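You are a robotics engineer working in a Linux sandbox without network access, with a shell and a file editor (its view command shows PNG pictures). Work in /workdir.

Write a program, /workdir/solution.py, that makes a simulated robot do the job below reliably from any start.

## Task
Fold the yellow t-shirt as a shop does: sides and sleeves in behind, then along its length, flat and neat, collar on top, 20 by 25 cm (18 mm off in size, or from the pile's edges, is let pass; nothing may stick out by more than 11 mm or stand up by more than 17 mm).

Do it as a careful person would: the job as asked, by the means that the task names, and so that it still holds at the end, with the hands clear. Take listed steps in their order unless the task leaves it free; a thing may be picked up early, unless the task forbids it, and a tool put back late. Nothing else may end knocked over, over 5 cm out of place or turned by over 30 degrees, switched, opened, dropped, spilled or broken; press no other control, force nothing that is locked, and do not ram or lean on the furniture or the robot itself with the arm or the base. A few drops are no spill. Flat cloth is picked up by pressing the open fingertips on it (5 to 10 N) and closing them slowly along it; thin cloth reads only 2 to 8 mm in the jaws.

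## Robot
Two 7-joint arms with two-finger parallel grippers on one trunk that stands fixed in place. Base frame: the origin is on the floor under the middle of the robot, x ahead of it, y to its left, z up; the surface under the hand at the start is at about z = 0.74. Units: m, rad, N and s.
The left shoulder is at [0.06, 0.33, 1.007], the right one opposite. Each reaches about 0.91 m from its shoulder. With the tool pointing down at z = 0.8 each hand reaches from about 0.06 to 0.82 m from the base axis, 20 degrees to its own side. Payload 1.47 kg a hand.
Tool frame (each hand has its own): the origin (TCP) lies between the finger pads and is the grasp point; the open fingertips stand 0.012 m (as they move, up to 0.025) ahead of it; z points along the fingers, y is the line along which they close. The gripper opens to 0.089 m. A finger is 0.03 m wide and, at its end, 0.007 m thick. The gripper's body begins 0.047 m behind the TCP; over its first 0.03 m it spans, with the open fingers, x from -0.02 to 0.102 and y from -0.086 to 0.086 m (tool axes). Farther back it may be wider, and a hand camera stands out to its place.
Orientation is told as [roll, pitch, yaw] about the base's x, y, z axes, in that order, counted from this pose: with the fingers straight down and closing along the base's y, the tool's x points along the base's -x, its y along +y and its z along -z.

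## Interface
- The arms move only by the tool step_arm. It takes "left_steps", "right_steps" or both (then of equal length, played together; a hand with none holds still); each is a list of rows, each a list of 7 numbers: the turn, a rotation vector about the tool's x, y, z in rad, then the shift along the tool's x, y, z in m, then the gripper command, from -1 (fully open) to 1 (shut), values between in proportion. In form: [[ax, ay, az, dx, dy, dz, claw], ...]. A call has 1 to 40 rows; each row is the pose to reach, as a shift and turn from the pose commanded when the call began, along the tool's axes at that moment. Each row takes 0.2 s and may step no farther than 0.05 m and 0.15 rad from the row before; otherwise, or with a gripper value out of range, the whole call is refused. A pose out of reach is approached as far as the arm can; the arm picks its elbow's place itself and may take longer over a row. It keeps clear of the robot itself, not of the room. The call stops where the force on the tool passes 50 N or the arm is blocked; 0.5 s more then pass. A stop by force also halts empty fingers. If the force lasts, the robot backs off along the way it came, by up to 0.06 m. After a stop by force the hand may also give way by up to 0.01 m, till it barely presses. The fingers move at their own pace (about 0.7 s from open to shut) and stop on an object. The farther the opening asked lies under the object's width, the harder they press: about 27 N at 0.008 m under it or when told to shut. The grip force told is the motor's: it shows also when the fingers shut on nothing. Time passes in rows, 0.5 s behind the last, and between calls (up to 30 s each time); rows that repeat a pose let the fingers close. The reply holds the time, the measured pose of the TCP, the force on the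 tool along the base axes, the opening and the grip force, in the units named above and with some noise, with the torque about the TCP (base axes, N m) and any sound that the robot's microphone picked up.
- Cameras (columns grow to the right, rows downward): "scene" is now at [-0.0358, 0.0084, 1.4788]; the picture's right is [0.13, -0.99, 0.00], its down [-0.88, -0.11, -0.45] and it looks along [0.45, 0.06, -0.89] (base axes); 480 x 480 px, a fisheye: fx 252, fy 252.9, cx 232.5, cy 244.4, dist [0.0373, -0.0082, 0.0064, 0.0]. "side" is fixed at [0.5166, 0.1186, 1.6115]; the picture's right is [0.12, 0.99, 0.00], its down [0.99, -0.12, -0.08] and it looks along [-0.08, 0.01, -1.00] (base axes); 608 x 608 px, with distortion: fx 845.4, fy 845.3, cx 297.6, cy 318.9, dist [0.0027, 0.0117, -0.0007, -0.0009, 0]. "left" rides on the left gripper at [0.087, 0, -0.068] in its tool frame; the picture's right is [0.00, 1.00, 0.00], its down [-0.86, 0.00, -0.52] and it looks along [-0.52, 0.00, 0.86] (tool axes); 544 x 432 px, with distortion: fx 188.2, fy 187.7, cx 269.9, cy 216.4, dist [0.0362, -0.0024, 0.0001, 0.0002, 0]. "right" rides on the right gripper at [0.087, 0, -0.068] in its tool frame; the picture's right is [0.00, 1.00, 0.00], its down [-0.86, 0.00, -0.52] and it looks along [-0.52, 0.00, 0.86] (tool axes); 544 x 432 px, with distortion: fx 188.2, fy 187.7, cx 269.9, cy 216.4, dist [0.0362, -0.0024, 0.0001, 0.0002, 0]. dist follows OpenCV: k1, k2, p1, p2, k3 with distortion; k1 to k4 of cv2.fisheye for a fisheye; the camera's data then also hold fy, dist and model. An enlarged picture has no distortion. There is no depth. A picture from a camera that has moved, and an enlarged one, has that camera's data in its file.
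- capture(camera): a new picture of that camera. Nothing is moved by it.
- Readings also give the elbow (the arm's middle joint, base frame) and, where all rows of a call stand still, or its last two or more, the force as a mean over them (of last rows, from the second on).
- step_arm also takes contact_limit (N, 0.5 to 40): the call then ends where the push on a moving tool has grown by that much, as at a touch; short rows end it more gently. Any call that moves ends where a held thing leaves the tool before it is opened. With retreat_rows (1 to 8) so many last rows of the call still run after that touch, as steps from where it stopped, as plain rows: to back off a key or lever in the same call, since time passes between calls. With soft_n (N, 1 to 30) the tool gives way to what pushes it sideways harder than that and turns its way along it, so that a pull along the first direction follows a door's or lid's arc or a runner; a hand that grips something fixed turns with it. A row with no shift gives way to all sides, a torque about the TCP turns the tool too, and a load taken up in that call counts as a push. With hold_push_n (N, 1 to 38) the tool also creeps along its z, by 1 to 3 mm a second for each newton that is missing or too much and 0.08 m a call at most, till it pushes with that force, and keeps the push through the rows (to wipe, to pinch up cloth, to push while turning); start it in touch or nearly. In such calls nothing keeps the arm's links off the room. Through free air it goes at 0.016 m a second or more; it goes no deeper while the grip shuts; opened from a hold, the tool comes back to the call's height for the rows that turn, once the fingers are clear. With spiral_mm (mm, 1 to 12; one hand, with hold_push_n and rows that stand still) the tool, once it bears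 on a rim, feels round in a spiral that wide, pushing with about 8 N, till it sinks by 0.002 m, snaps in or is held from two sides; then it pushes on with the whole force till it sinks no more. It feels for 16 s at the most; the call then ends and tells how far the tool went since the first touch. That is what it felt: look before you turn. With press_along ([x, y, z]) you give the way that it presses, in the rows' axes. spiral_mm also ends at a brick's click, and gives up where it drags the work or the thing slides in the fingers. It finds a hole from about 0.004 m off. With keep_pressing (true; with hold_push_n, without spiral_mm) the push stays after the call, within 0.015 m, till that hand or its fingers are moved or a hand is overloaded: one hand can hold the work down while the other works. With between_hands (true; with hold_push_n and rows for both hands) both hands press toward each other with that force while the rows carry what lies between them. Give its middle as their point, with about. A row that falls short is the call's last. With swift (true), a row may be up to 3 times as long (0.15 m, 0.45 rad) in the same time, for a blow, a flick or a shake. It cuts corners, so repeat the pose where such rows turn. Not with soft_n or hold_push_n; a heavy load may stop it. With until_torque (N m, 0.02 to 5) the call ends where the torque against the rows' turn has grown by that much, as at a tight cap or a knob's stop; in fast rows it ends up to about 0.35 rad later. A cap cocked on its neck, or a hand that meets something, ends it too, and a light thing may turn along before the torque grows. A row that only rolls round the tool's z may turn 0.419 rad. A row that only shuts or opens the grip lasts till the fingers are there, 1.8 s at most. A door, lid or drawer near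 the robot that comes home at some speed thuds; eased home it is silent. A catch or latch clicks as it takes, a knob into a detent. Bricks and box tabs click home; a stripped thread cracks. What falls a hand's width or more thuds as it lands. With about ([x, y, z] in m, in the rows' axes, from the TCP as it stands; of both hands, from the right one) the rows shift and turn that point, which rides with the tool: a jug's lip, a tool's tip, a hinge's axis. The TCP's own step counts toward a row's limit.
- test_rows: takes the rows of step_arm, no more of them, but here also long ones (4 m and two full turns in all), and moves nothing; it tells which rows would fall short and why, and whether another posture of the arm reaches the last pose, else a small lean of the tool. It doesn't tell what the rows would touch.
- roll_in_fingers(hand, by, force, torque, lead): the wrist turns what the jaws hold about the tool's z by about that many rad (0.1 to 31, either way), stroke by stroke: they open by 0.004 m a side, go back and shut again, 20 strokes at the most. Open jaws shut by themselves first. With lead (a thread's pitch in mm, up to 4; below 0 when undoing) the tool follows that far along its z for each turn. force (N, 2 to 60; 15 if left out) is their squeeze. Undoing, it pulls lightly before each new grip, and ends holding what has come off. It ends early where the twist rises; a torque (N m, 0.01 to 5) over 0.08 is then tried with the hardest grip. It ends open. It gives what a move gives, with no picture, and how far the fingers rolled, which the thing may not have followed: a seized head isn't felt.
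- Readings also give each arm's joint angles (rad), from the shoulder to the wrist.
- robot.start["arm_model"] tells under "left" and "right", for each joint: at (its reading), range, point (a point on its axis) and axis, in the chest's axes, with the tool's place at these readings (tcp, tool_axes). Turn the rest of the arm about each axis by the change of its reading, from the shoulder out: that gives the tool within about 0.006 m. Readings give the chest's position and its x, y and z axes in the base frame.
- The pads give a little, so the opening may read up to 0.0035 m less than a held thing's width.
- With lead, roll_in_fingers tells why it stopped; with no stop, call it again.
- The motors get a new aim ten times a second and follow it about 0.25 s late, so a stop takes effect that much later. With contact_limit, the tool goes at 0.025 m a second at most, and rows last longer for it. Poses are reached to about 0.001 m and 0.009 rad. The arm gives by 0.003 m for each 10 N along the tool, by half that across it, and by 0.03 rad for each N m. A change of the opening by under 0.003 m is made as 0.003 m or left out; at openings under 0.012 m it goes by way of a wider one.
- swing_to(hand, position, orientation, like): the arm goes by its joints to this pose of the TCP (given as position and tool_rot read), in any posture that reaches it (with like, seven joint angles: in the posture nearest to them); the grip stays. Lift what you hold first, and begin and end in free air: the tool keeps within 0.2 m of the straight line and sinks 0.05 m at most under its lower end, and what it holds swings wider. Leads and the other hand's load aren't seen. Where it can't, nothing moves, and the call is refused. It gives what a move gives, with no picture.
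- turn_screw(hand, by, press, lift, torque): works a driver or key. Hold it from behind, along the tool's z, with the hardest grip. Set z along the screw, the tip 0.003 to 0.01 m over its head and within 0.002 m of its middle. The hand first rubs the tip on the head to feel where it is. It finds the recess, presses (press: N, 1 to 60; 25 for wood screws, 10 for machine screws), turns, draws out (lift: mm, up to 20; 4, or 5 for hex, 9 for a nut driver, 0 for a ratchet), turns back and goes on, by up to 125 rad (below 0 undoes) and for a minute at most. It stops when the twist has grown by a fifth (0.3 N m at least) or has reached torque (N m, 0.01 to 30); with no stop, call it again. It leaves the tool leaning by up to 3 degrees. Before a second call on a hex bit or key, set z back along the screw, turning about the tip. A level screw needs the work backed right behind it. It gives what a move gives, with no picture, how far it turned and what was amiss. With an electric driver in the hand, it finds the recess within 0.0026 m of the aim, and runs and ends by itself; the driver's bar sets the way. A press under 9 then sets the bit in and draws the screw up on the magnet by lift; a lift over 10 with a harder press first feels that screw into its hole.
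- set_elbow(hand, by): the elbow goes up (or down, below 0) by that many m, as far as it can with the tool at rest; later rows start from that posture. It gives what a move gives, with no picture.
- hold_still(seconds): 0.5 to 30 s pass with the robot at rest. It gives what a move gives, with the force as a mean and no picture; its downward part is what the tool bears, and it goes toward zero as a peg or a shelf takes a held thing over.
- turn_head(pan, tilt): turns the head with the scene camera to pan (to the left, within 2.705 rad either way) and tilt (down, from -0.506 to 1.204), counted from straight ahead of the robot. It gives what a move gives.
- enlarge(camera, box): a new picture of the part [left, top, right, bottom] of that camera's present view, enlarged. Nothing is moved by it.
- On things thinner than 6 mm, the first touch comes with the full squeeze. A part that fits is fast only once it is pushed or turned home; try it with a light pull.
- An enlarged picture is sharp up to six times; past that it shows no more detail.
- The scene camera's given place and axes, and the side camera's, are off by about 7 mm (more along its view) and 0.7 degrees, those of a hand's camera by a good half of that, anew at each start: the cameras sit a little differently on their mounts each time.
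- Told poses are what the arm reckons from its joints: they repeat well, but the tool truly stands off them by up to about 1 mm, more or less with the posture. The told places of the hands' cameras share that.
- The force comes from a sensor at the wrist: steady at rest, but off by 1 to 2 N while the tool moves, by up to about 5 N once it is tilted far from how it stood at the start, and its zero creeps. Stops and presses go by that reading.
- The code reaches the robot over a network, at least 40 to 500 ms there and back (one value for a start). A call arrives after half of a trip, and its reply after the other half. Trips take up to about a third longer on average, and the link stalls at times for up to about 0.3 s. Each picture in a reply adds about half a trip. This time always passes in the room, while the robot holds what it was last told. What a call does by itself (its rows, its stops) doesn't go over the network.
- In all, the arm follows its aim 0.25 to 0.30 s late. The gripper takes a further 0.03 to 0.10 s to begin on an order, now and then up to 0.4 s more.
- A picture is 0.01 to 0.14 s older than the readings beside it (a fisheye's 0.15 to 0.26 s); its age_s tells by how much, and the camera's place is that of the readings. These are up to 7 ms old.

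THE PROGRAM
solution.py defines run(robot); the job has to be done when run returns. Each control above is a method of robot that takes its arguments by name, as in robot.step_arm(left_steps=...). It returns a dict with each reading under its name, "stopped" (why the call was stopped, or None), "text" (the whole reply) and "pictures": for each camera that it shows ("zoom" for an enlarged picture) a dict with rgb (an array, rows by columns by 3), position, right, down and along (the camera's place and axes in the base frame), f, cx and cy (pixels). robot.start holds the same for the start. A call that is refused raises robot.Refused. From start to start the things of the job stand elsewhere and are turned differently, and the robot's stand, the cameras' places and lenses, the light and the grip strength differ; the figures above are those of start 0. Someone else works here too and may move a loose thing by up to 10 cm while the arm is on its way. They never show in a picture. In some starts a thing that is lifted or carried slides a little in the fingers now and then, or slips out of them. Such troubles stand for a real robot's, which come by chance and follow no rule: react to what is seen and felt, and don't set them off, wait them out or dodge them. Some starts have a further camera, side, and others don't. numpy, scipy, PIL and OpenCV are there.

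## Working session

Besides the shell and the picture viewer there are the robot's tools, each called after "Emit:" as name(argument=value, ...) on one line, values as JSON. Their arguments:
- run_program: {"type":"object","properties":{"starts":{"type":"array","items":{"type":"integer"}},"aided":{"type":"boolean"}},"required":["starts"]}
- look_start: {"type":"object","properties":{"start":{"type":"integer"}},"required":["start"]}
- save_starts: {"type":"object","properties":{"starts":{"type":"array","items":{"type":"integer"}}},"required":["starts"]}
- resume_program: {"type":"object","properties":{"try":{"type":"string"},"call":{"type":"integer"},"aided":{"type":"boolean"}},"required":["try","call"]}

Start 0 reads:
t: 0.0
left_position: [0.466, 0.3579, 1.003]
left_tool_rot: [0.0, 0.0, 0.002]
left_force: [0.0, 0.0, 0.0]
left_ft_torque: [0.0, 0.0, 0.0]
left_grip_width: 0.0887
left_grip_force: 0.1
left_joint angles: [1.133, -0.499, -1.016, 2.159, -0.438, 1.29, -2.834]
left_elbow: [0.051, 0.4541, 1.2772]
right_position: [0.4556, -0.0808, 1.0068]
right_tool_rot: [0.0, 0.0, 0.0]
right_force: [0.0, 0.0, 0.0]
right_ft_torque: [0.0, 0.0, 0.0]
right_grip_width: 0.0887
right_grip_force: 0.0
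right_joint angles: [0.49, -0.03, 0.072, 1.96, 0.002, 1.211, -2.581]
right_elbow: [0.097, -0.3061, 1.3009]
chest position: [0.0, 0.0002, 1.0069]
chest axes: [[1.0, 0.0, 0.0], [0.0, 1.0, 0.0], [0.0, 0.0, 1.0]]
head pan, tilt: [0.126, 1.101]
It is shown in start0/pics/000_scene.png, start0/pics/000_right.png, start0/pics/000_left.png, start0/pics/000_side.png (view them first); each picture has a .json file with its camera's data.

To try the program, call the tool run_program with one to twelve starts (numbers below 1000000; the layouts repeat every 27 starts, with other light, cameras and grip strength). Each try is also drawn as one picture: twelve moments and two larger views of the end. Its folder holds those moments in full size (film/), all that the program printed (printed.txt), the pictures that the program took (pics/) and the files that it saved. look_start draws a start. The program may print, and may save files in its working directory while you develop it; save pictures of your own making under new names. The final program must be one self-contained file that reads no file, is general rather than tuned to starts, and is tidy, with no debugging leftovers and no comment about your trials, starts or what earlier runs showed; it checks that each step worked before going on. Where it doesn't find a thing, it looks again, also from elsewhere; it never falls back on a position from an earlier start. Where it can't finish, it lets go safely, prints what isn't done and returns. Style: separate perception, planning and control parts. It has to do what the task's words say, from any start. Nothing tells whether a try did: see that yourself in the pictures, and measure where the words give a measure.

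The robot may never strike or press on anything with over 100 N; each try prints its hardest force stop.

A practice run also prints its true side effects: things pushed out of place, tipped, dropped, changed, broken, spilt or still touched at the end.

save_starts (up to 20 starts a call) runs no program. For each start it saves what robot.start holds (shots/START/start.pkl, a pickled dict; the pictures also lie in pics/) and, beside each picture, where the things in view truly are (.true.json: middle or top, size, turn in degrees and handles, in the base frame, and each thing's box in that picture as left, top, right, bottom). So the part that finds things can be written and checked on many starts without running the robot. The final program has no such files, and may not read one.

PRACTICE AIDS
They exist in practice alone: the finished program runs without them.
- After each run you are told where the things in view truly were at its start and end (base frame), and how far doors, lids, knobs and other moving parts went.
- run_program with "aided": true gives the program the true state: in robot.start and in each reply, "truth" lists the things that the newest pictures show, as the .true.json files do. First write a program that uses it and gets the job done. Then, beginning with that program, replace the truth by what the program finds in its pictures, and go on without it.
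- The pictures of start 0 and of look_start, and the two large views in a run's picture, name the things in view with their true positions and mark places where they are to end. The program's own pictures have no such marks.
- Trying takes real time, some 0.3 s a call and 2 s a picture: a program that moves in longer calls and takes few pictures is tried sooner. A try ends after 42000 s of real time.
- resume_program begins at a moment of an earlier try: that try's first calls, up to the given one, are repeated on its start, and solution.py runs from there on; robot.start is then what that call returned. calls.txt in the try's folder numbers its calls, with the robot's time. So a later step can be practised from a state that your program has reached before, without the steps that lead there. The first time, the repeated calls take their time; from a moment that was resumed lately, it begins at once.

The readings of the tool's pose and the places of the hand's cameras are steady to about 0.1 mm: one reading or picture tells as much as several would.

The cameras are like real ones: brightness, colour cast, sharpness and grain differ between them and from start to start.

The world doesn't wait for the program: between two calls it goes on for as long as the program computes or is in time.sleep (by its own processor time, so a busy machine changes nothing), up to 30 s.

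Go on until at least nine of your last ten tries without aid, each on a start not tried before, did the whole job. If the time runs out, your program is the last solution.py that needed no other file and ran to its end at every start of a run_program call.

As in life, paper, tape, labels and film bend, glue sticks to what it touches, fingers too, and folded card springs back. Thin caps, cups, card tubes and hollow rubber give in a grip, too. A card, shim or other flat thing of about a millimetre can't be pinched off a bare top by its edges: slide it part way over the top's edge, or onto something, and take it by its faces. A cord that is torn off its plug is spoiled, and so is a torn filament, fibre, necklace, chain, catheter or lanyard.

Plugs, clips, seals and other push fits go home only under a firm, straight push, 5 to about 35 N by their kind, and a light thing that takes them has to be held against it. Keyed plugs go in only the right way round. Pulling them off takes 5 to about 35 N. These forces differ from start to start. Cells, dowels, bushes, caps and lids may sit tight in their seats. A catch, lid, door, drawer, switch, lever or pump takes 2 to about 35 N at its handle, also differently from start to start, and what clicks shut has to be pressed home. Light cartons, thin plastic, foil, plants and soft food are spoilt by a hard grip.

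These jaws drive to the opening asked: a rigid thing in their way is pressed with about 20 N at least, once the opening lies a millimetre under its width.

```bash
cd /workdir; ls -laR . | head -50; cat start0/pics/*.json; nproc; free -g; python3 -c "import cv2, scipy, numpy; print(cv2.__version__, scipy.__version__, numpy.__version__)"
```

```text
.:
total 16
drwxr-xr-x  4 agent agent 4096 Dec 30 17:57 .
drwxr-xr-x 22 root  root  4096 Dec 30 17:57 ..
drwxr-xr-x  2 agent agent 4096 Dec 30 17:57 pics
drwxr-xr-x  3 agent agent 4096 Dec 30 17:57 start0

./pics:
total 8
drwxr-xr-x 2 agent agent 4096 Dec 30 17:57 .
drwxr-xr-x 4 agent agent 4096 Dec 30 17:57 ..

./start0:
total 12
drwxr-xr-x 3 agent agent 4096 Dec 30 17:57 .
drwxr-xr-x 4 agent agent 4096 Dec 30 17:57 ..
drwxr-xr-x 2 agent agent 4096 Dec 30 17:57 pics

./start0/pics:
total 1260
drwxr-xr-x 2 agent agent   4096 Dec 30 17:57 .
drwxr-xr-x 3 agent agent   4096 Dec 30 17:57 ..
-rw-r--r-- 1 agent agent    272 Jan  1  1970 000_left.json
-rw-r--r-- 1 agent agent 279436 Jan  1  1970 000_left.png
-rw-r--r-- 1 agent agent    273 Jan  1  1970 000_right.json
-rw-r--r-- 1 agent agent 222592 Jan  1  1970 000_right.png
-rw-r--r-- 1 agent agent    271 Jan  1  1970 000_scene.json
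-rw-r--r-- 1 agent agent 304072 Jan  1  1970 000_scene.png
-rw-r--r-- 1 agent agent    276 Jan  1  1970 000_side.json
-rw-r--r-- 1 agent agent 449701 Jan  1  1970 000_side.png
{"position": [0.3786, 0.358, 1.0702], "right": [-0.0017, 1.0, 0.0009], "down": [0.8553, 0.0009, 0.5182], "along": [0.5182, 0.0017, -0.8553], "f": 188.2, "cx": 269.9, "cy": 216.4, "fy": 187.7, "dist": [0.0362, -0.0024, 0.0001, 0.0002, 0], "model": "radial", "age_s": 0.047}{"position": [0.369, -0.0811, 1.0739], "right": [0.0002, 1.0, 0.0001], "down": [0.8552, -0.0001, 0.5184], "along": [0.5184, -0.0001, -0.8552], "f": 188.2, "cx": 269.9, "cy": 216.4, "fy": 187.7, "dist": [0.0362, -0.0024, 0.0001, 0.0002, 0], "model": "radial", "age_s": 0.04}{"position": [-0.0358, 0.0084, 1.4788], "right": [0.1256, -0.9921, 0.0], "down": [-0.8845, -0.112, -0.4528], "along": [0.4492, 0.0569, -0.8916], "f": 252.0, "cx": 232.5, "cy": 244.4, "fy": 252.9, "dist": [0.0373, -0.0082, 0.0064, 0.0], "model": "fisheye", "age_s": 0.178}{"position": [0.5166, 0.1186, 1.6115], "right": [0.1247, 0.9922, 0.0], "down": [0.9887, -0.1243, -0.0842], "along": [-0.0836, 0.0105, -0.9964], "f": 845.4, "cx": 297.6, "cy": 318.9, "fy": 845.3, "dist": [0.0027, 0.0117, -0.0007, -0.0009, 0], "model": "radial", "age_s": 0.081}2
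               total        used        free      shared  buff/cache   available
Mem:               3           0           3           0           0           3
Swap:              0           0           0
4.12.0 1.16.1 2.3.5
```

View /workdir/start0/pics/000_scene.png

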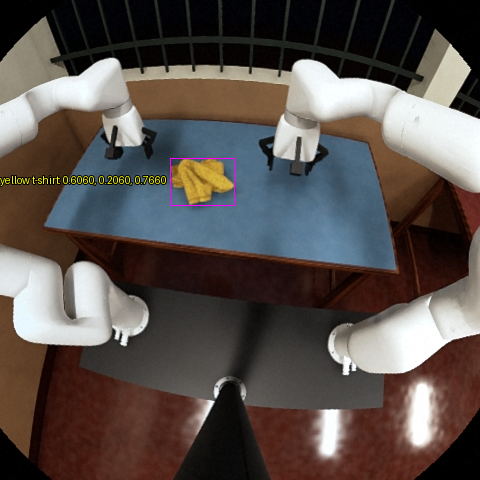

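View /workdir/start0/pics/000_side.png

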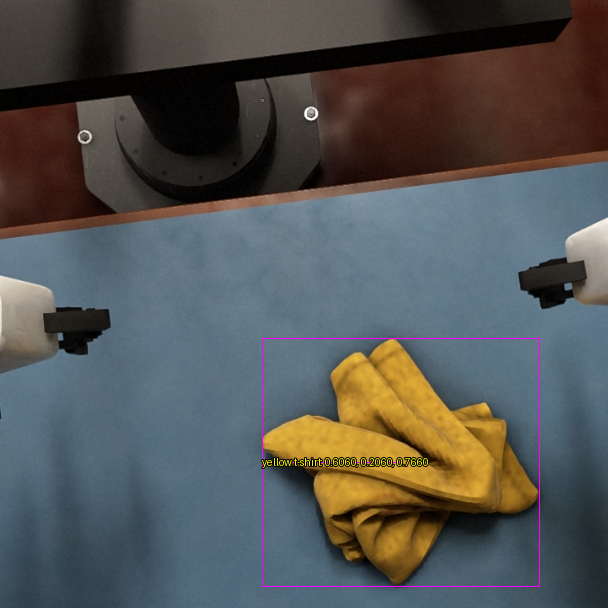

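View /workdir/start0/pics/000_left.png

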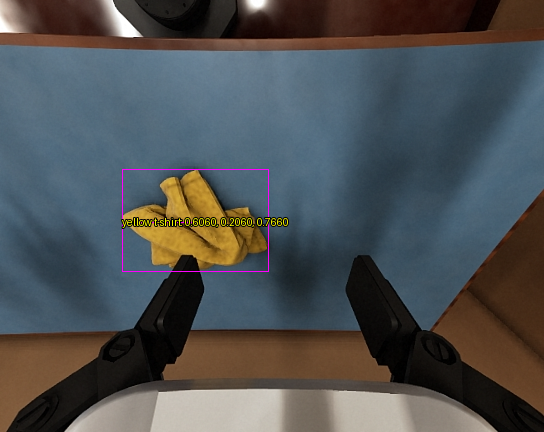

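View /workdir/start0/pics/000_right.png

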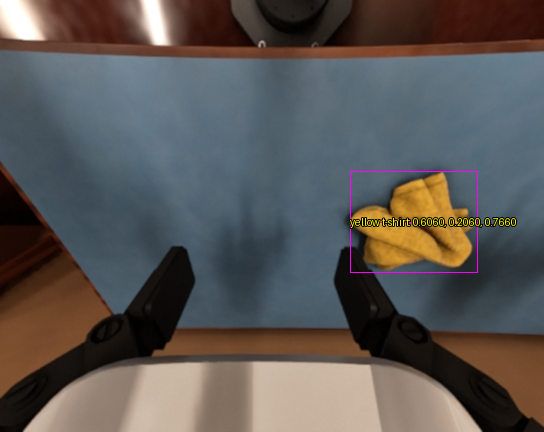

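Emit:
save_starts(starts=[0,1,2,3,4,5,6,7,8,9,10,11,12,13,14,15,16,17,18,19])

```text
shots/0: start.pkl, pics/000_scene.true.json, pics/000_right.true.json, pics/000_left.true.json, pics/000_side.true.json
shots/1: start.pkl, pics/000_scene.true.json, pics/000_right.true.json, pics/000_left.true.json, pics/000_side.true.json
shots/2: start.pkl, pics/000_scene.true.json, pics/000_right.true.json, pics/000_left.true.json, pics/000_side.true.json
shots/3: start.pkl, pics/000_scene.true.json, pics/000_right.true.json, pics/000_left.true.json, pics/000_side.true.json
shots/4: start.pkl, pics/000_scene.true.json, pics/000_right.true.json, pics/000_left.true.json, pics/000_side.true.json
shots/5: start.pkl, pics/000_scene.true.json, pics/000_right.true.json, pics/000_left.true.json, pics/000_side.true.json
shots/6: start.pkl, pics/000_scene.true.json, pics/000_right.true.json, pics/000_left.true.json, pics/000_side.true.json
shots/7: start.pkl, pics/000_scene.true.json, pics/000_right.true.json, pics/000_left.true.json, pics/000_side.true.json
shots/8: start.pkl, pics/000_scene.true.json, pics/000_right.true.json, pics/000_left.true.json, pics/000_side.true.json
shots/9: start.pkl, pics/000_scene.true.json, pics/000_right.true.json, pics/000_left.true.json, pics/000_side.true.json
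shots/10: start.pkl, pics/000_scene.true.json, pics/000_right.true.json, pics/000_left.true.json, pics/000_side.true.json
shots/11: start.pkl, pics/000_scene.true.json, pics/000_right.true.json, pics/000_left.true.json, pics/000_side.true.json
shots/12: start.pkl, pics/000_scene.true.json, pics/000_right.true.json, pics/000_left.true.json, pics/000_side.true.json
shots/13: start.pkl, pics/000_scene.true.json, pics/000_right.true.json, pics/000_left.true.json, pics/000_side.true.json
shots/14: start.pkl, pics/000_scene.true.json, pics/000_right.true.json, pics/000_left.true.json, pics/000_side.true.json
shots/15: start.pkl, pics/000_scene.true.json, pics/000_right.true.json, pics/000_left.true.json, pics/000_side.true.json
shots/16: start.pkl, pics/000_scene.true.json, pics/000_right.true.json, pics/000_left.true.json, pics/000_side.true.json
shots/17: start.pkl, pics/000_scene.true.json, pics/000_right.true.json, pics/000_left.true.json, pics/000_side.true.json
shots/18: start.pkl, pics/000_scene.true.json, pics/000_right.true.json, pics/000_left.true.json, pics/000_side.true.json
shots/19: start.pkl, pics/000_scene.true.json, pics/000_right.true.json, pics/000_left.true.json, pics/000_side.true.json
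```

Emit:
save_starts(starts=[20,21,22,23,24,25,26])

```text
shots/20: start.pkl, pics/000_scene.true.json, pics/000_right.true.json, pics/000_left.true.json, pics/000_side.true.json
shots/21: start.pkl, pics/000_scene.true.json, pics/000_right.true.json, pics/000_left.true.json, pics/000_side.true.json
shots/22: start.pkl, pics/000_scene.true.json, pics/000_right.true.json, pics/000_left.true.json, pics/000_side.true.json
shots/23: start.pkl, pics/000_scene.true.json, pics/000_right.true.json, pics/000_left.true.json, pics/000_side.true.json
shots/24: start.pkl, pics/000_scene.true.json, pics/000_right.true.json, pics/000_left.true.json, pics/000_side.true.json
shots/25: start.pkl, pics/000_scene.true.json, pics/000_right.true.json, pics/000_left.true.json, pics/000_side.true.json
shots/26: start.pkl, pics/000_scene.true.json, pics/000_right.true.json, pics/000_left.true.json, pics/000_side.true.json
```

```bash
cd /workdir; ls shots/0 shots/0/pics; cat shots/0/pics/000_scene.true.json; echo; cat shots/1/pics/000_side.true.json; python3 -c "
import pickle
s=pickle.load(open('shots/0/start.pkl','rb'))
for k,v in s.items():
    if k=='pictures':
        for c,p in v.items(): print(c,{a:(b if a!='rgb' else b.shape) for a,b in p.items()})
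    else: print(k,':',v)
"; pip list 2>/dev/null; which gcc g++ cc clang
```

```text
shots/0:
pics
start.pkl

shots/0/pics:
000_left.json
000_left.png
000_left.true.json
000_right.json
000_right.png
000_right.true.json
000_scene.json
000_scene.png
000_scene.true.json
000_side.json
000_side.png
000_side.true.json
{"time_s": 0.0, "things": [{"name": "yellow t-shirt", "centre": [0.606, 0.206, 0.766], "corners": [[0.654, 0.347, 0.748], [0.479, 0.226, 0.745], [0.558, 0.081, 0.77], [0.725, 0.191, 0.743]], "top_z": 0.82, "own_corners": [[0.546, 0.207, 0.746], [0.589, 0.239, 0.742], [0.602, 0.171, 0.741], [0.664, 0.34, 0.747]], "lies_open": 0.2, "neck": [0.658, 0.225, 0.742], "box": [170, 158, 234, 205]}]}
{"time_s": 0.0, "things": [{"name": "yellow t-shirt", "centre": [0.552, 0.119, 0.766], "corners": [[0.518, 0.265, 0.748], [0.433, 0.069, 0.745], [0.577, -0.013, 0.77], [0.661, 0.169, 0.743]], "top_z": 0.82, "own_corners": [[0.5, 0.088, 0.746], [0.52, 0.138, 0.742], [0.566, 0.087, 0.741], [0.53, 0.263, 0.747]], "lies_open": 0.2, "neck": [0.586, 0.162, 0.742], "box": [191, 411, 485, 639]}]}stopped : None
text : t: 0.0
left_position: [0.466, 0.3579, 1.003]
left_tool_rot: [0.0, 0.0, 0.002]
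left_force: [0.0, 0.0, 0.0]
left_ft_torque: [0.0, 0.0, 0.0]
left_grip_width: 0.0887
left_grip_force: 0.1
left_joint angles: [1.133, -0.499, -1.016, 2.159, -0.438, 1.29, -2.834]
left_elbow: [0.051, 0.4541, 1.2772]
right_position: [0.4556, -0.0808, 1.0068]
right_tool_rot: [0.0, 0.0, 0.0]
right_force: [0.0, 0.0, 0.0]
right_ft_torque: [0.0, 0.0, 0.0]
right_grip_width: 0.0887
right_grip_force: 0.0
right_joint angles: [0.49, -0.03, 0.072, 1.96, 0.002, 1.211, -2.581]
right_elbow: [0.097, -0.3061, 1.3009]
chest position: [0.0, 0.0002, 1.0069]
chest axes: [[1.0, 0.0, 0.0], [0.0, 1.0, 0.0], [0.0, 0.0, 1.0]]
head pan, tilt: [0.126, 1.101]
t : 0.0
left_position : [0.466, 0.3579, 1.003]
left_tool_rot : [0.0, 0.0, 0.002]
left_force : [0.0, 0.0, 0.0]
left_ft_torque : [0.0, 0.0, 0.0]
left_grip_width : 0.0887
left_grip_force : 0.1
left_joint angles : [1.133, -0.499, -1.016, 2.159, -0.438, 1.29, -2.834]
left_elbow : [0.051, 0.4541, 1.2772]
right_position : [0.4556, -0.0808, 1.0068]
right_tool_rot : [0.0, 0.0, 0.0]
right_force : [0.0, 0.0, 0.0]
right_ft_torque : [0.0, 0.0, 0.0]
right_grip_width : 0.0887
right_grip_force : 0.0
right_joint angles : [0.49, -0.03, 0.072, 1.96, 0.002, 1.211, -2.581]
right_elbow : [0.097, -0.3061, 1.3009]
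chest position : [0.0, 0.0002, 1.0069]
chest axes : [[1.0, 0.0, 0.0], [0.0, 1.0, 0.0], [0.0, 0.0, 1.0]]
head pan, tilt : [0.126, 1.101]
scene {'position': array([-0.0358,  0.0084,  1.4788]), 'right': array([ 0.1256, -0.9921,  0.    ]), 'down': array([-0.8845, -0.112 , -0.4528]), 'along': array([ 0.4492,  0.0569, -0.8916]), 'f': 252.0, 'cx': 232.5, 'cy': 244.4, 'fy': 252.9, 'dist': array([ 0.0373, -0.0082,  0.0064,  0.    ]), 'model': 'fisheye', 'age_s': 0.178, 'rgb': (480, 480, 3)}
right {'position': array([ 0.369 , -0.0811,  1.0739]), 'right': array([2.e-04, 1.e+00, 1.e-04]), 'down': array([ 8.552e-01, -1.000e-04,  5.184e-01]), 'along': array([ 5.184e-01, -1.000e-04, -8.552e-01]), 'f': 188.2, 'cx': 269.9, 'cy': 216.4, 'fy': 187.7, 'dist': array([ 0.0362, -0.0024,  0.0001,  0.0002,  0.    ]), 'model': 'radial', 'age_s': 0.04, 'rgb': (432, 544, 3)}
left {'position': array([0.3786, 0.358 , 1.0702]), 'right': array([-1.7e-03,  1.0e+00,  9.0e-04]), 'down': array([0.8553, 0.0009, 0.5182]), 'along': array([ 0.5182,  0.0017, -0.8553]), 'f': 188.2, 'cx': 269.9, 'cy': 216.4, 'fy': 187.7, 'dist': array([ 0.0362, -0.0024,  0.0001,  0.0002,  0.    ]), 'model': 'radial', 'age_s': 0.047, 'rgb': (432, 544, 3)}
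side {'position': array([0.5166, 0.1186, 1.6115]), 'right': array([0.1247, 0.9922, 0.    ]), 'down': array([ 0.9887, -0.1243, -0.0842]), 'along': array([-0.0836,  0.0105, -0.9964]), 'f': 845.4, 'cx': 297.6, 'cy': 318.9, 'fy': 845.3, 'dist': array([ 0.0027,  0.0117, -0.0007, -0.0009,  0.    ]), 'model': 'radial', 'age_s': 0.081, 'rgb': (608, 608, 3)}
arm_model : {'left': {'at': [1.13254, -0.49951, -1.01665, 2.15897, -0.43808, 1.2898, -2.83459], 'range': [[-3.05433, 3.05433], [-2.02458, 2.05949], [-3.05433, 3.05433], [-0.05236, 3.15905], [-3.05433, 3.05433], [-1.65806, 3.10669], [-3.05433, 3.05433]], 'point': [[0.06, 0.33, 0.0], [0.06, 0.33, 0.0], [0.0004, 0.4571, 0.2572], [0.0512, 0.4541, 0.2704], [0.3935, 0.3808, 0.2429], [0.3935, 0.3808, 0.2429], [0.466, 0.358, 0.1459]], 'axis': [[0.0, 0.0, -1.0], [0.9055, 0.4244, 0.0], [0.2033, -0.4337, -0.8778], [0.1598, 0.8992, -0.4073], [-0.9165, 0.2884, 0.2773], [0.3003, 0.9539, 0.0002], [-0.0001, -0.0002, 1.0]], 'slides': [False, False, False, False, False, False, False], 'tcp': [0.466, 0.358, -0.0039], 'tool_axes': [[-1.0, -0.002, -0.0001], [-0.002, 1.0, 0.0002], [0.0001, 0.0002, -1.0]]}, 'right': {'at': [0.49026, -0.02967, 0.07086, 1.96, 0.00175, 1.21108, -2.58152], 'range': [[-3.05433, 3.05433], [-2.02458, 2.05949], [-3.05433, 3.05433], [-0.05236, 3.15905], [-3.05433, 3.05433], [-1.65806, 3.10669], [-3.05433, 3.05433]], 'point': [[0.06, -0.33, 0.0], [0.06, -0.33, 0.0], [0.0523, -0.3341, 0.2929], [0.0968, -0.3062, 0.2944], [0.3913, -0.1212, 0.2465], [0.3913, -0.1212, 0.2465], [0.4557, -0.0808, 0.1495]], 'axis': [[0.0, 0.0, 1.0], [-0.4708, 0.8822, 0.0], [-0.0262, -0.014, 0.9996], [-0.5321, 0.8467, -0.0021], [0.7929, 0.4974, -0.3518], [-0.5316, 0.847, -0.0005], [0.0003, -0.0003, -1.0]], 'slides': [False, False, False, False, False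, False, False], 'tcp': [0.4558, -0.0808, -0.0003], 'tool_axes': [[-1.0, -0.0004, -0.0003], [-0.0004, 1.0, -0.0003], [0.0003, -0.0003, -1.0]]}}which: no gcc in (/usr/local/sbin:/usr/local/bin:/usr/sbin:/usr/bin:/sbin:/bin)
which: no g++ in (/usr/local/sbin:/usr/local/bin:/usr/sbin:/usr/bin:/sbin:/bin)
which: no cc in (/usr/local/sbin:/usr/local/bin:/usr/sbin:/usr/bin:/sbin:/bin)
which: no clang in (/usr/local/sbin:/usr/local/bin:/usr/sbin:/usr/bin:/sbin:/bin)
```

```bash
cd /workdir; mkdir -p dev; cat > dev/mont0.py <<'E'
import pickle,cv2,numpy as np
for cam,sz in (('scene',(320,320)),('side',(320,320))):
    ims=[]
    for i in range(27):
        s=pickle.load(open(f'shots/{i}/start.pkl','rb'))
        im=cv2.resize(s['pictures'][cam]['rgb'],sz,interpolation=cv2.INTER_AREA)[:,:,::-1].copy()
        cv2.putText(im,str(i),(5,20),0,0.7,(0,255,0),2)
        ims.append(im)
    ims+= [ims[0]*0]*3
    cv2.imwrite(f'dev/m_{cam}.png',np.vstack([np.hstack(ims[r*6:r*6+6]) for r in range(5)]))
E
python3 dev/mont0.py
```

```text
(no output)
```

View /workdir/dev/m_scene.png

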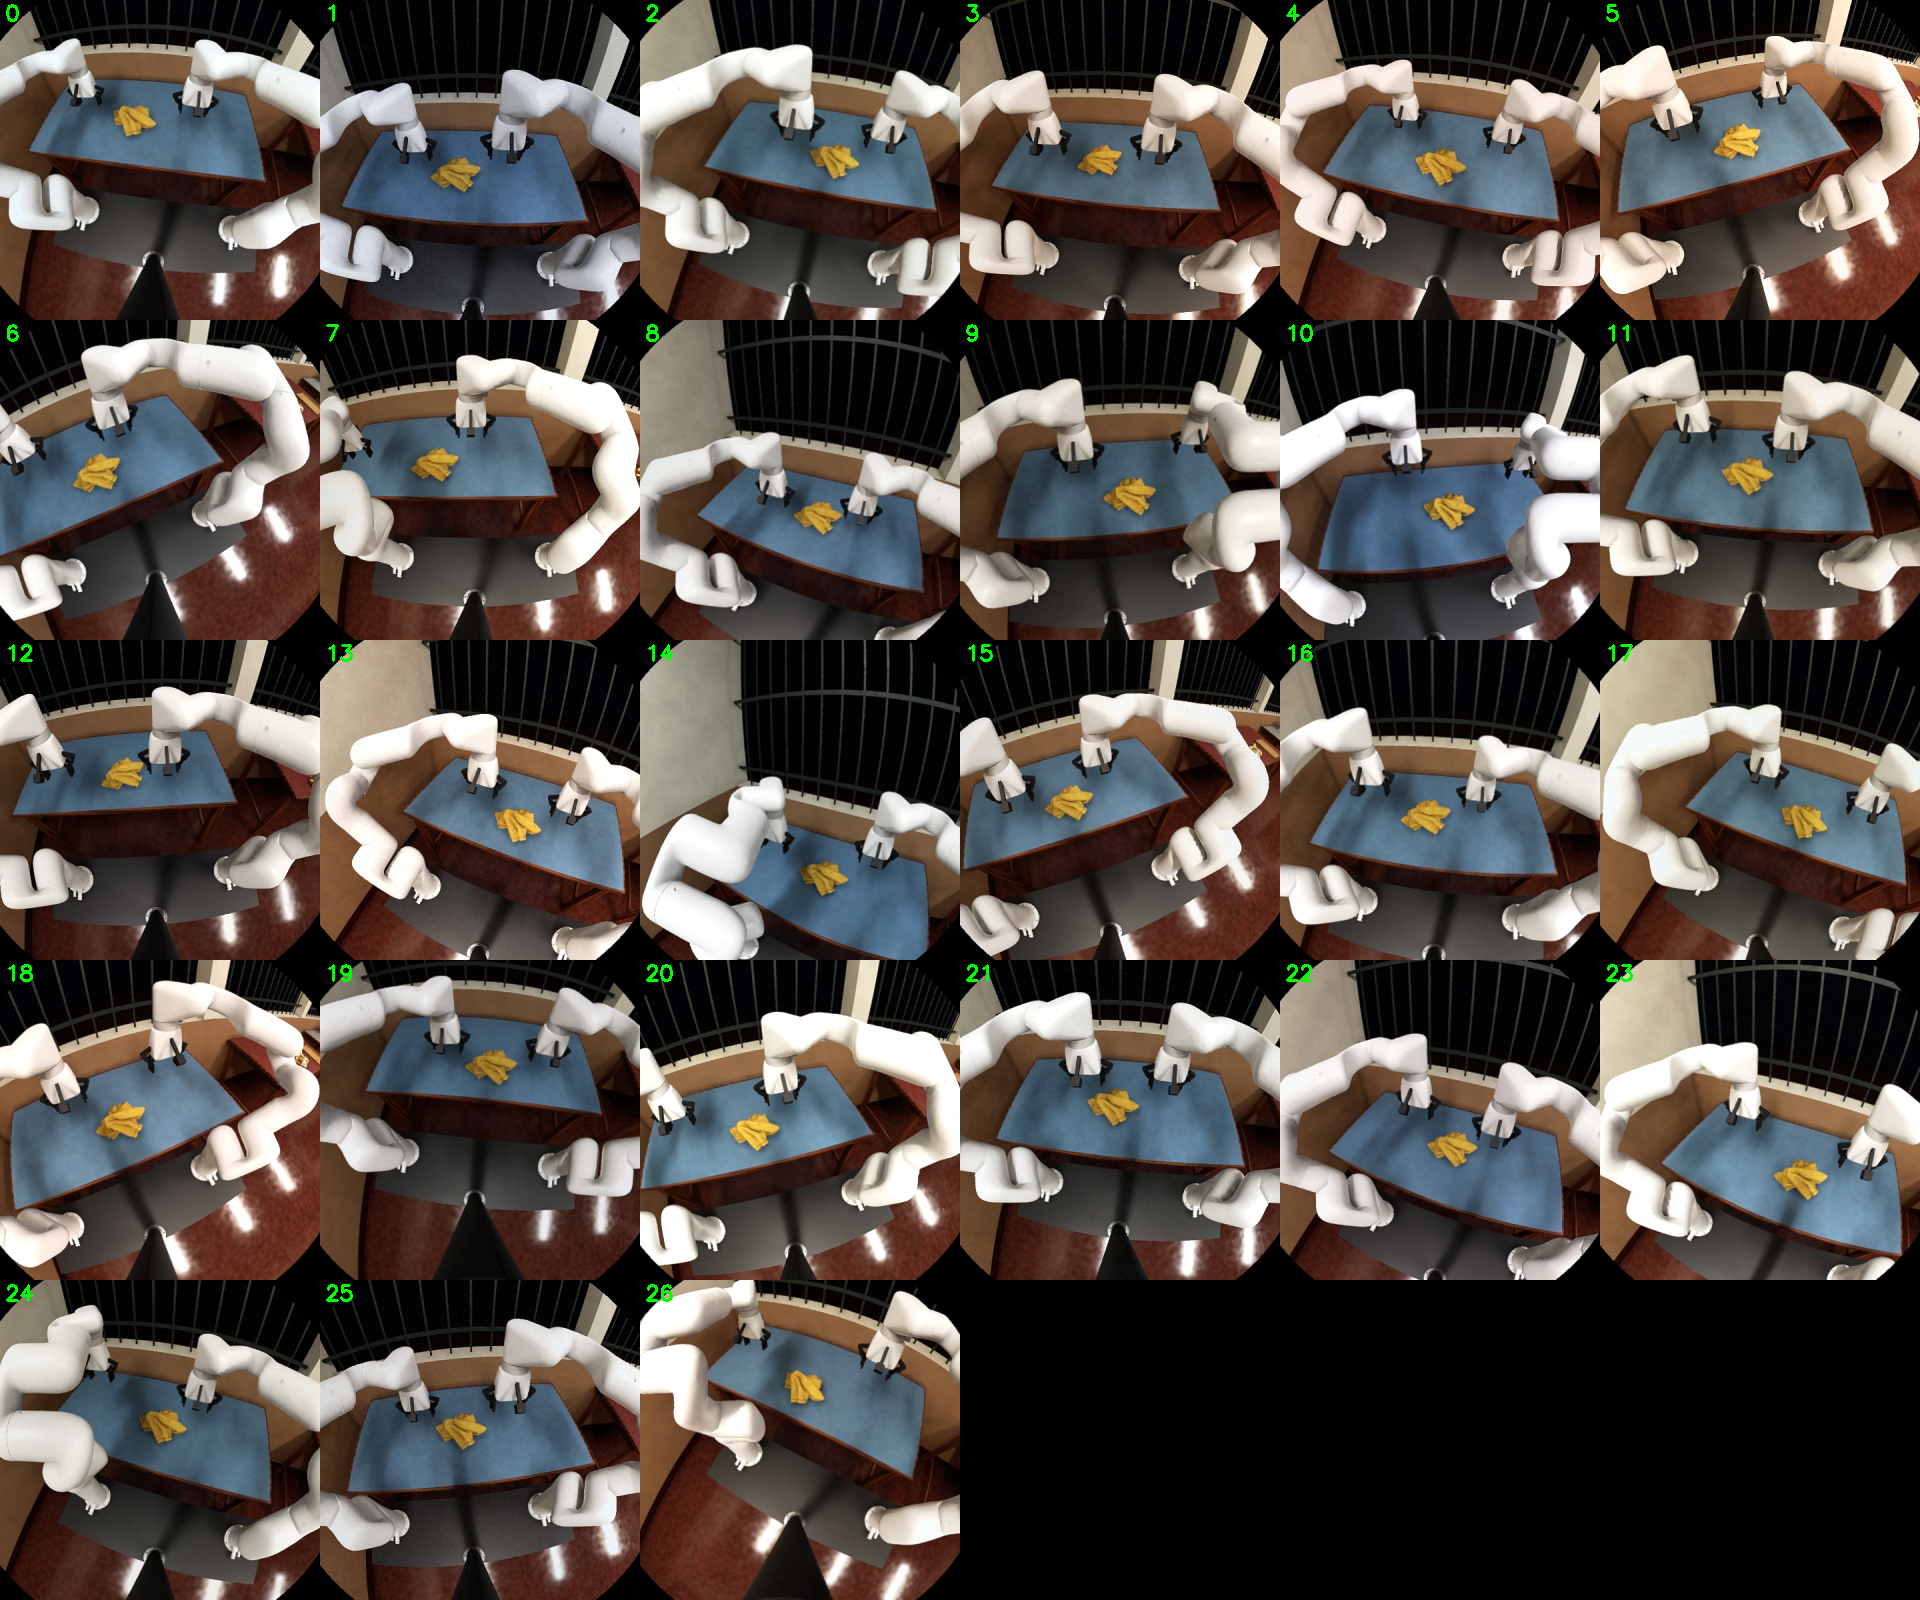

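View /workdir/dev/m_side.png

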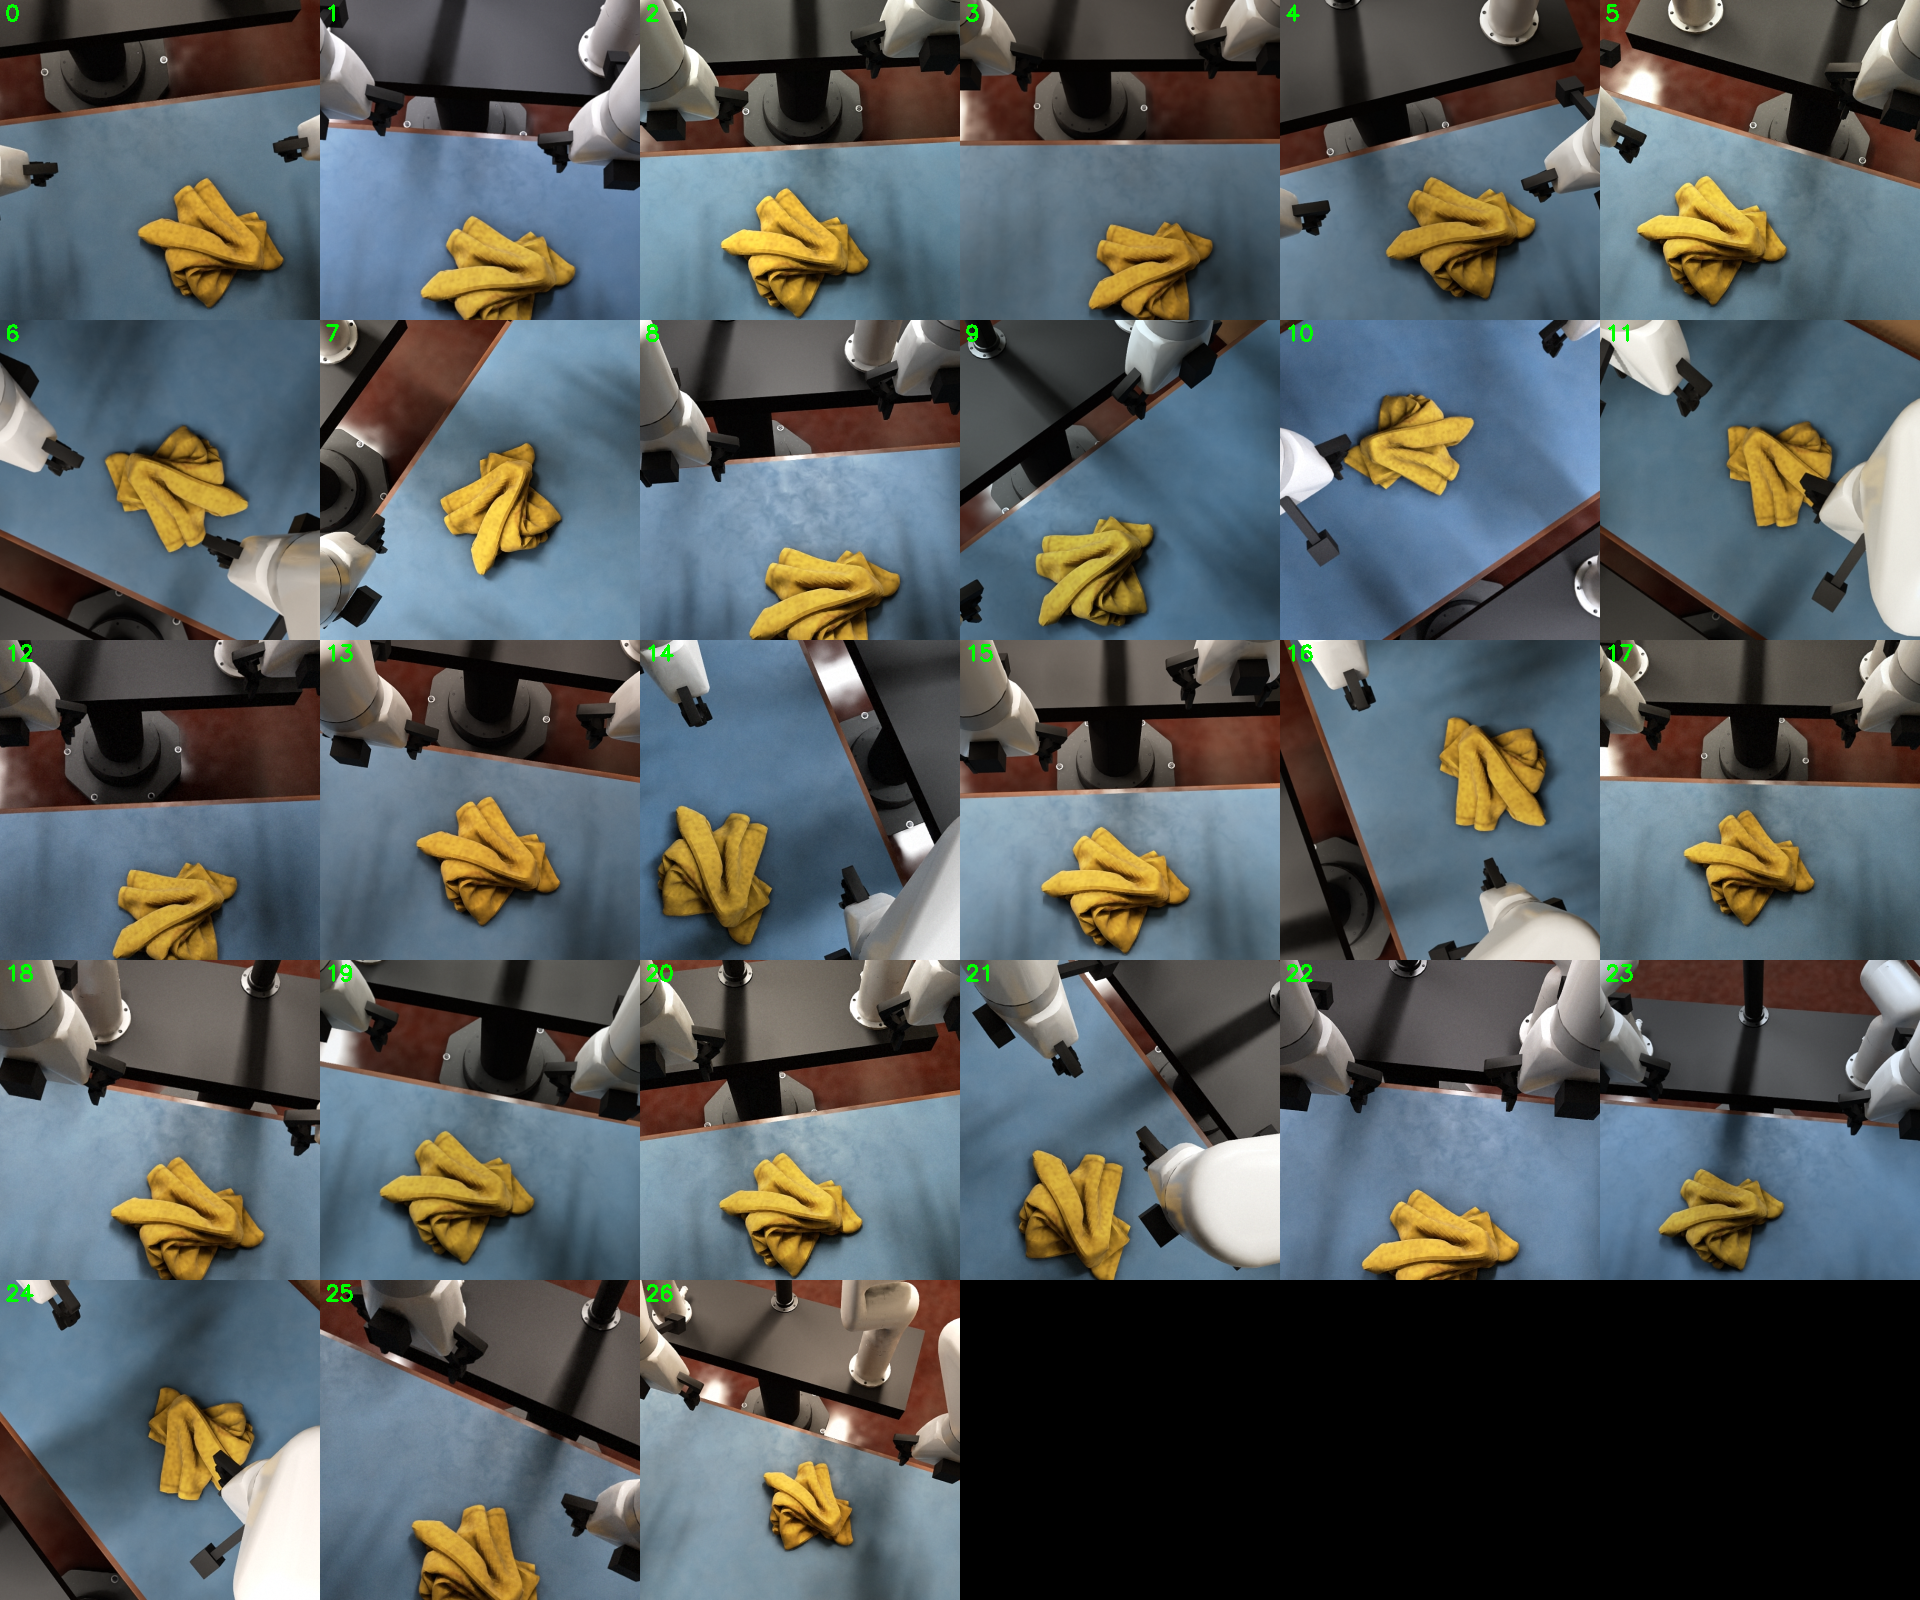

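```bash
cd /workdir; python3 -c "
import pickle,json
for i in range(27):
    s=pickle.load(open(f'shots/{i}/start.pkl','rb'))
    t=json.load(open(f'shots/{i}/pics/000_scene.true.json'))['things']
    print(i,list(s['pictures']),s['left_position'],s['right_position'],s['chest position'],s['head pan, tilt'],[(a['name'],a['centre'],a.get('top_z'),a.get('lies_open')) for a in t], s['pictures']['scene']['f'],s['pictures']['left']['f'],s['pictures']['scene']['rgb'].shape,s['pictures']['left']['rgb'].shape)
"; python3 -V; python3 -c "
import pkgutil; print(sorted(m.name for m in pkgutil.iter_modules() if 'site-packages' in str(m.module_finder)))"; df -h /workdir /tmp; lscpu | head -30
```

```text
0 ['scene', 'right', 'left', 'side'] [0.466, 0.3579, 1.003] [0.4556, -0.0808, 1.0068] [0.0, 0.0002, 1.0069] [0.126, 1.101] [('yellow t-shirt', [0.606, 0.206, 0.766], 0.82, 0.2)] 252.0 188.2 (480, 480, 3) (432, 544, 3)
1 ['scene', 'right', 'left', 'side'] [0.4014, 0.2308, 1.0452] [0.381, -0.0896, 1.0852] [0.0002, -0.0001, 1.007] [0.038, 0.852] [('yellow t-shirt', [0.552, 0.119, 0.766], 0.82, 0.2)] 252.0 188.2 (480, 480, 3) (432, 544, 3)
2 ['scene', 'right', 'left', 'side'] [0.3742, 0.1149, 1.103] [0.4262, -0.1802, 1.0669] [-0.0001, 0.0002, 1.0069] [0.241, 0.93] [('yellow t-shirt', [0.584, -0.057, 0.766], 0.82, 0.2)] 252.0 188.2 (480, 480, 3) (432, 544, 3)
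3 ['scene', 'right', 'left', 'side'] [0.369, 0.2794, 1.105] [0.3823, -0.0822, 1.0952] [-0.0001, 0.0, 1.007] [0.106, 0.829] [('yellow t-shirt', [0.654, 0.162, 0.766], 0.82, 0.2)] 252.0 188.2 (480, 480, 3) (432, 544, 3)
4 ['scene', 'right', 'left', 'side'] [0.4743, 0.2457, 1.0161] [0.4388, -0.1483, 1.0148] [-0.0, 0.0, 1.007] [0.215, 0.951] [('yellow t-shirt', [0.483, 0.094, 0.766], 0.82, 0.21)] 252.0 188.2 (480, 480, 3) (432, 544, 3)
5 ['scene', 'right', 'left', 'side'] [0.3817, 0.0879, 1.0929] [0.5022, -0.273, 1.0211] [-0.0, 0.0001, 1.007] [-0.307, 1.04] [('yellow t-shirt', [0.55, -0.12, 0.766], 0.82, 0.21)] 252.0 188.2 (480, 480, 3) (432, 544, 3)
6 ['scene', 'right', 'left', 'side'] [0.4003, 0.2318, 1.0926] [0.3831, -0.0806, 1.0818] [0.0, -0.0001, 1.007] [-0.438, 1.087] [('yellow t-shirt', [0.49, 0.057, 0.766], 0.82, 0.2)] 252.0 188.2 (480, 480, 3) (432, 544, 3)
7 ['scene', 'right', 'left', 'side'] [0.4177, 0.4862, 1.0313] [0.4631, 0.007, 1.0699] [0.0, -0.0, 1.0072] [-0.003, 1.005] [('yellow t-shirt', [0.578, 0.218, 0.766], 0.82, 0.2)] 252.0 188.2 (480, 480, 3) (432, 544, 3)
8 ['scene', 'right', 'left', 'side'] [0.4023, 0.2999, 1.0333] [0.4615, -0.0362, 0.9978] [0.0001, -0.0, 1.0069] [0.389, 0.679] [('yellow t-shirt', [0.623, 0.155, 0.766], 0.82, 0.21)] 252.0 188.2 (480, 480, 3) (432, 544, 3)
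9 ['scene', 'right', 'left', 'side'] [0.3853, 0.069, 1.0895] [0.4583, -0.352, 1.0691] [0.0, 0.0001, 1.0071] [-0.108, 0.894] [('yellow t-shirt', [0.48, -0.146, 0.766], 0.82, 0.2)] 252.0 188.2 (480, 480, 3) (432, 544, 3)
10 ['scene', 'right', 'left', 'side'] [0.4622, 0.0211, 1.1041] [0.4631, -0.4433, 1.0352] [0.0001, 0.0, 1.0069] [-0.113, 0.777] [('yellow t-shirt', [0.527, -0.169, 0.766], 0.82, 0.2)] 252.0 188.2 (480, 480, 3) (432, 544, 3)
11 ['scene', 'right', 'left', 'side'] [0.4004, 0.2324, 1.1069] [0.3855, -0.0699, 1.0628] [0.0, -0.0, 1.0071] [0.087, 0.998] [('yellow t-shirt', [0.515, 0.086, 0.766], 0.82, 0.2)] 252.0 188.2 (480, 480, 3) (432, 544, 3)
12 ['scene', 'right', 'left', 'side'] [0.3517, 0.3007, 1.1069] [0.3868, -0.0613, 1.0537] [0.0002, -0.0001, 1.0072] [-0.077, 0.993] [('yellow t-shirt', [0.655, 0.139, 0.766], 0.82, 0.2)] 252.0 188.2 (480, 480, 3) (432, 544, 3)
13 ['scene', 'right', 'left', 'side'] [0.41, 0.2145, 1.0785] [0.45, -0.1088, 1.0403] [0.0, 0.0, 1.0068] [0.431, 0.815] [('yellow t-shirt', [0.577, 0.06, 0.766], 0.82, 0.2)] 252.0 188.2 (480, 480, 3) (432, 544, 3)
14 ['scene', 'right', 'left', 'side'] [0.4064, 0.3634, 1.0631] [0.4997, -0.0134, 1.0562] [0.0001, -0.0002, 1.0069] [0.499, 0.501] [('yellow t-shirt', [0.593, 0.19, 0.766], 0.82, 0.2)] 252.0 188.2 (480, 480, 3) (432, 544, 3)
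15 ['scene', 'right', 'left', 'side'] [0.3666, 0.1381, 1.0948] [0.4352, -0.158, 1.0564] [0.0001, 0.0, 1.0068] [-0.393, 0.927] [('yellow t-shirt', [0.575, -0.024, 0.766], 0.82, 0.2)] 252.0 188.2 (480, 480, 3) (432, 544, 3)
16 ['scene', 'right', 'left', 'side'] [0.377, 0.2687, 1.1076] [0.4522, -0.099, 1.0028] [-0.0, 0.0001, 1.0068] [0.108, 0.827] [('yellow t-shirt', [0.568, 0.126, 0.766], 0.82, 0.2)] 252.0 188.2 (480, 480, 3) (432, 544, 3)
17 ['scene', 'right', 'left', 'side'] [0.4191, 0.197, 1.083] [0.424, -0.1873, 1.0686] [0.0001, 0.0, 1.0072] [0.417, 0.853] [('yellow t-shirt', [0.566, -0.004, 0.766], 0.82, 0.21)] 252.0 188.2 (480, 480, 3) (432, 544, 3)
18 ['scene', 'right', 'left', 'side'] [0.3837, 0.0766, 1.0767] [0.3762, -0.2683, 1.1072] [0.0001, 0.0001, 1.007] [-0.456, 1.026] [('yellow t-shirt', [0.464, -0.08, 0.766], 0.82, 0.21)] 252.0 188.2 (480, 480, 3) (432, 544, 3)
19 ['scene', 'right', 'left', 'side'] [0.4351, 0.157, 1.0021] [0.4139, -0.2061, 1.0183] [-0.0, 0.0002, 1.0071] [0.108, 1.201] [('yellow t-shirt', [0.579, -0.029, 0.766], 0.82, 0.2)] 252.0 188.2 (480, 480, 3) (432, 544, 3)
20 ['scene', 'right', 'left', 'side'] [0.3733, 0.2727, 1.0914] [0.3804, -0.093, 1.0899] [-0.0, -0.0001, 1.0071] [-0.297, 0.927] [('yellow t-shirt', [0.529, 0.04, 0.766], 0.82, 0.2)] 252.0 188.2 (480, 480, 3) (432, 544, 3)
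21 ['scene', 'right', 'left', 'side'] [0.3598, 0.1556, 1.0846] [0.3774, -0.1067, 1.0679] [-0.0001, -0.0001, 1.007] [0.119, 1.04] [('yellow t-shirt', [0.509, 0.091, 0.766], 0.82, 0.2)] 252.0 188.2 (480, 480, 3) (432, 544, 3)
22 ['scene', 'right', 'left', 'side'] [0.3849, 0.2571, 1.1072] [0.3911, -0.0265, 1.0667] [-0.0002, 0.0001, 1.007] [0.368, 0.775] [('yellow t-shirt', [0.549, 0.141, 0.766], 0.82, 0.2)] 252.0 188.2 (480, 480, 3) (432, 544, 3)
23 ['scene', 'right', 'left', 'side'] [0.3927, 0.244, 1.1067] [0.3587, -0.1575, 1.0975] [0.0001, -0.0, 1.0068] [0.429, 0.709] [('yellow t-shirt', [0.491, -0.022, 0.766], 0.82, 0.2)] 252.0 188.2 (480, 480, 3) (432, 544, 3)
24 ['scene', 'right', 'left', 'side'] [0.4326, 0.399, 1.1066] [0.4629, 0.0118, 1.0283] [-0.0001, 0.0001, 1.007] [0.316, 1.007] [('yellow t-shirt', [0.548, 0.163, 0.766], 0.82, 0.2)] 252.0 188.2 (480, 480, 3) (432, 544, 3)
25 ['scene', 'right', 'left', 'side'] [0.4392, 0.1468, 1.0018] [0.3526, -0.1692, 1.0918] [-0.0, 0.0001, 1.007] [-0.126, 1.014] [('yellow t-shirt', [0.531, -0.013, 0.766], 0.82, 0.2)] 252.0 188.2 (480, 480, 3) (432, 544, 3)
26 ['scene', 'right', 'left', 'side'] [0.4259, 0.4786, 1.0352] [0.4624, -0.0147, 1.0838] [0.0001, 0.0, 1.0071] [0.497, 1.201] [('yellow t-shirt', [0.521, 0.274, 0.766], 0.82, 0.2)] 252.0 188.2 (480, 480, 3) (432, 544, 3)
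Python 3.13.15
['OpenGL', 'PIL', 'absl', 'etils', 'fsspec', 'glfw', 'importlib_resources', 'mujoco', 'numpy', 'scipy', 'typing_extensions', 'zipp']
Filesystem      Size  Used Avail Use% Mounted on
/dev/vda        252G  1.5G   80G   2% /
/dev/vda        252G  1.5G   80G   2% /bash: lscpu: command not found
```

```bash
cd /workdir; cat > dev/geo.py <<'E'
import numpy as np, cv2
def project(c,P):
    P=np.asarray(P,float); d=P-np.asarray(c['position'])
    x=d@np.asarray(c['right']); y=d@np.asarray(c['down']); z=d@np.asarray(c['along'])
    k=c.get('dist'); fy=c.get('fy',c['f'])
    if c.get('model')=='fisheye':
        r=np.hypot(x,y)+1e-12; t=np.arctan2(r,z); t2=t*t
        td=t*(1+t2*(k[0]+t2*(k[1]+t2*(k[2]+t2*k[3]))))
        u,v=x/r*td,y/r*td
    else:
        z=np.maximum(z,1e-3); u,v=x/z,y/z
        if k is not None:
            r2=np.minimum(u*u+v*v,6); g=1+r2*(k[0]+r2*(k[1]+r2*k[4]))
            u,v=u*g+2*k[2]*u*v+k[3]*(r2+2*u*u),v*g+k[2]*(r2+2*v*v)+2*k[3]*u*v
    return np.stack([c['f']*u+c['cx'],fy*v+c['cy']],-1)
def ortho(c,z=0.74,res=0.002,box=(0.1,1.1,-0.8,0.8)):
    xs=np.arange(box[1],box[0],-res); ys=np.arange(box[3],box[2],-res)
    X,Y=np.meshgrid(xs,ys,indexing='ij')
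    uv=project(c,np.stack([X,Y,X*0+z],-1)).astype(np.float32)
    return cv2.remap(c['rgb'],uv[...,0],uv[...,1],cv2.INTER_LINEAR)
E
python3 - <<'E'
import sys; sys.path.insert(0,'dev')
from geo import *
import pickle
ims=[]
for i in (0,1,5,6,9,12,18,26):
    s=pickle.load(open(f'shots/{i}/start.pkl','rb'))
    im=ortho(s['pictures']['scene'],res=0.003,box=(0,1.2,-0.9,0.9))[:,:,::-1].copy()
    for x in np.arange(0,1.2,0.1): cv2.line(im,(0,int((1.2-x)/.003)),(600,int((1.2-x)/.003)),(0,255,0) if abs(x-.5)<.01 else (128,128,128),1)
    for y in np.arange(-.9,.9,0.1): cv2.line(im,(int((.9-y)/.003),0),(int((.9-y)/.003),400),(0,255,0) if abs(y)<.01 else (128,128,128),1)
    cv2.putText(im,str(i),(5,20),0,0.7,(0,255,0),2)
    ims.append(im)
cv2.imwrite('dev/t.png',np.vstack([np.hstack(ims[r*2:r*2+2]) for r in range(4)]))
E
```

```text
(no output)
```

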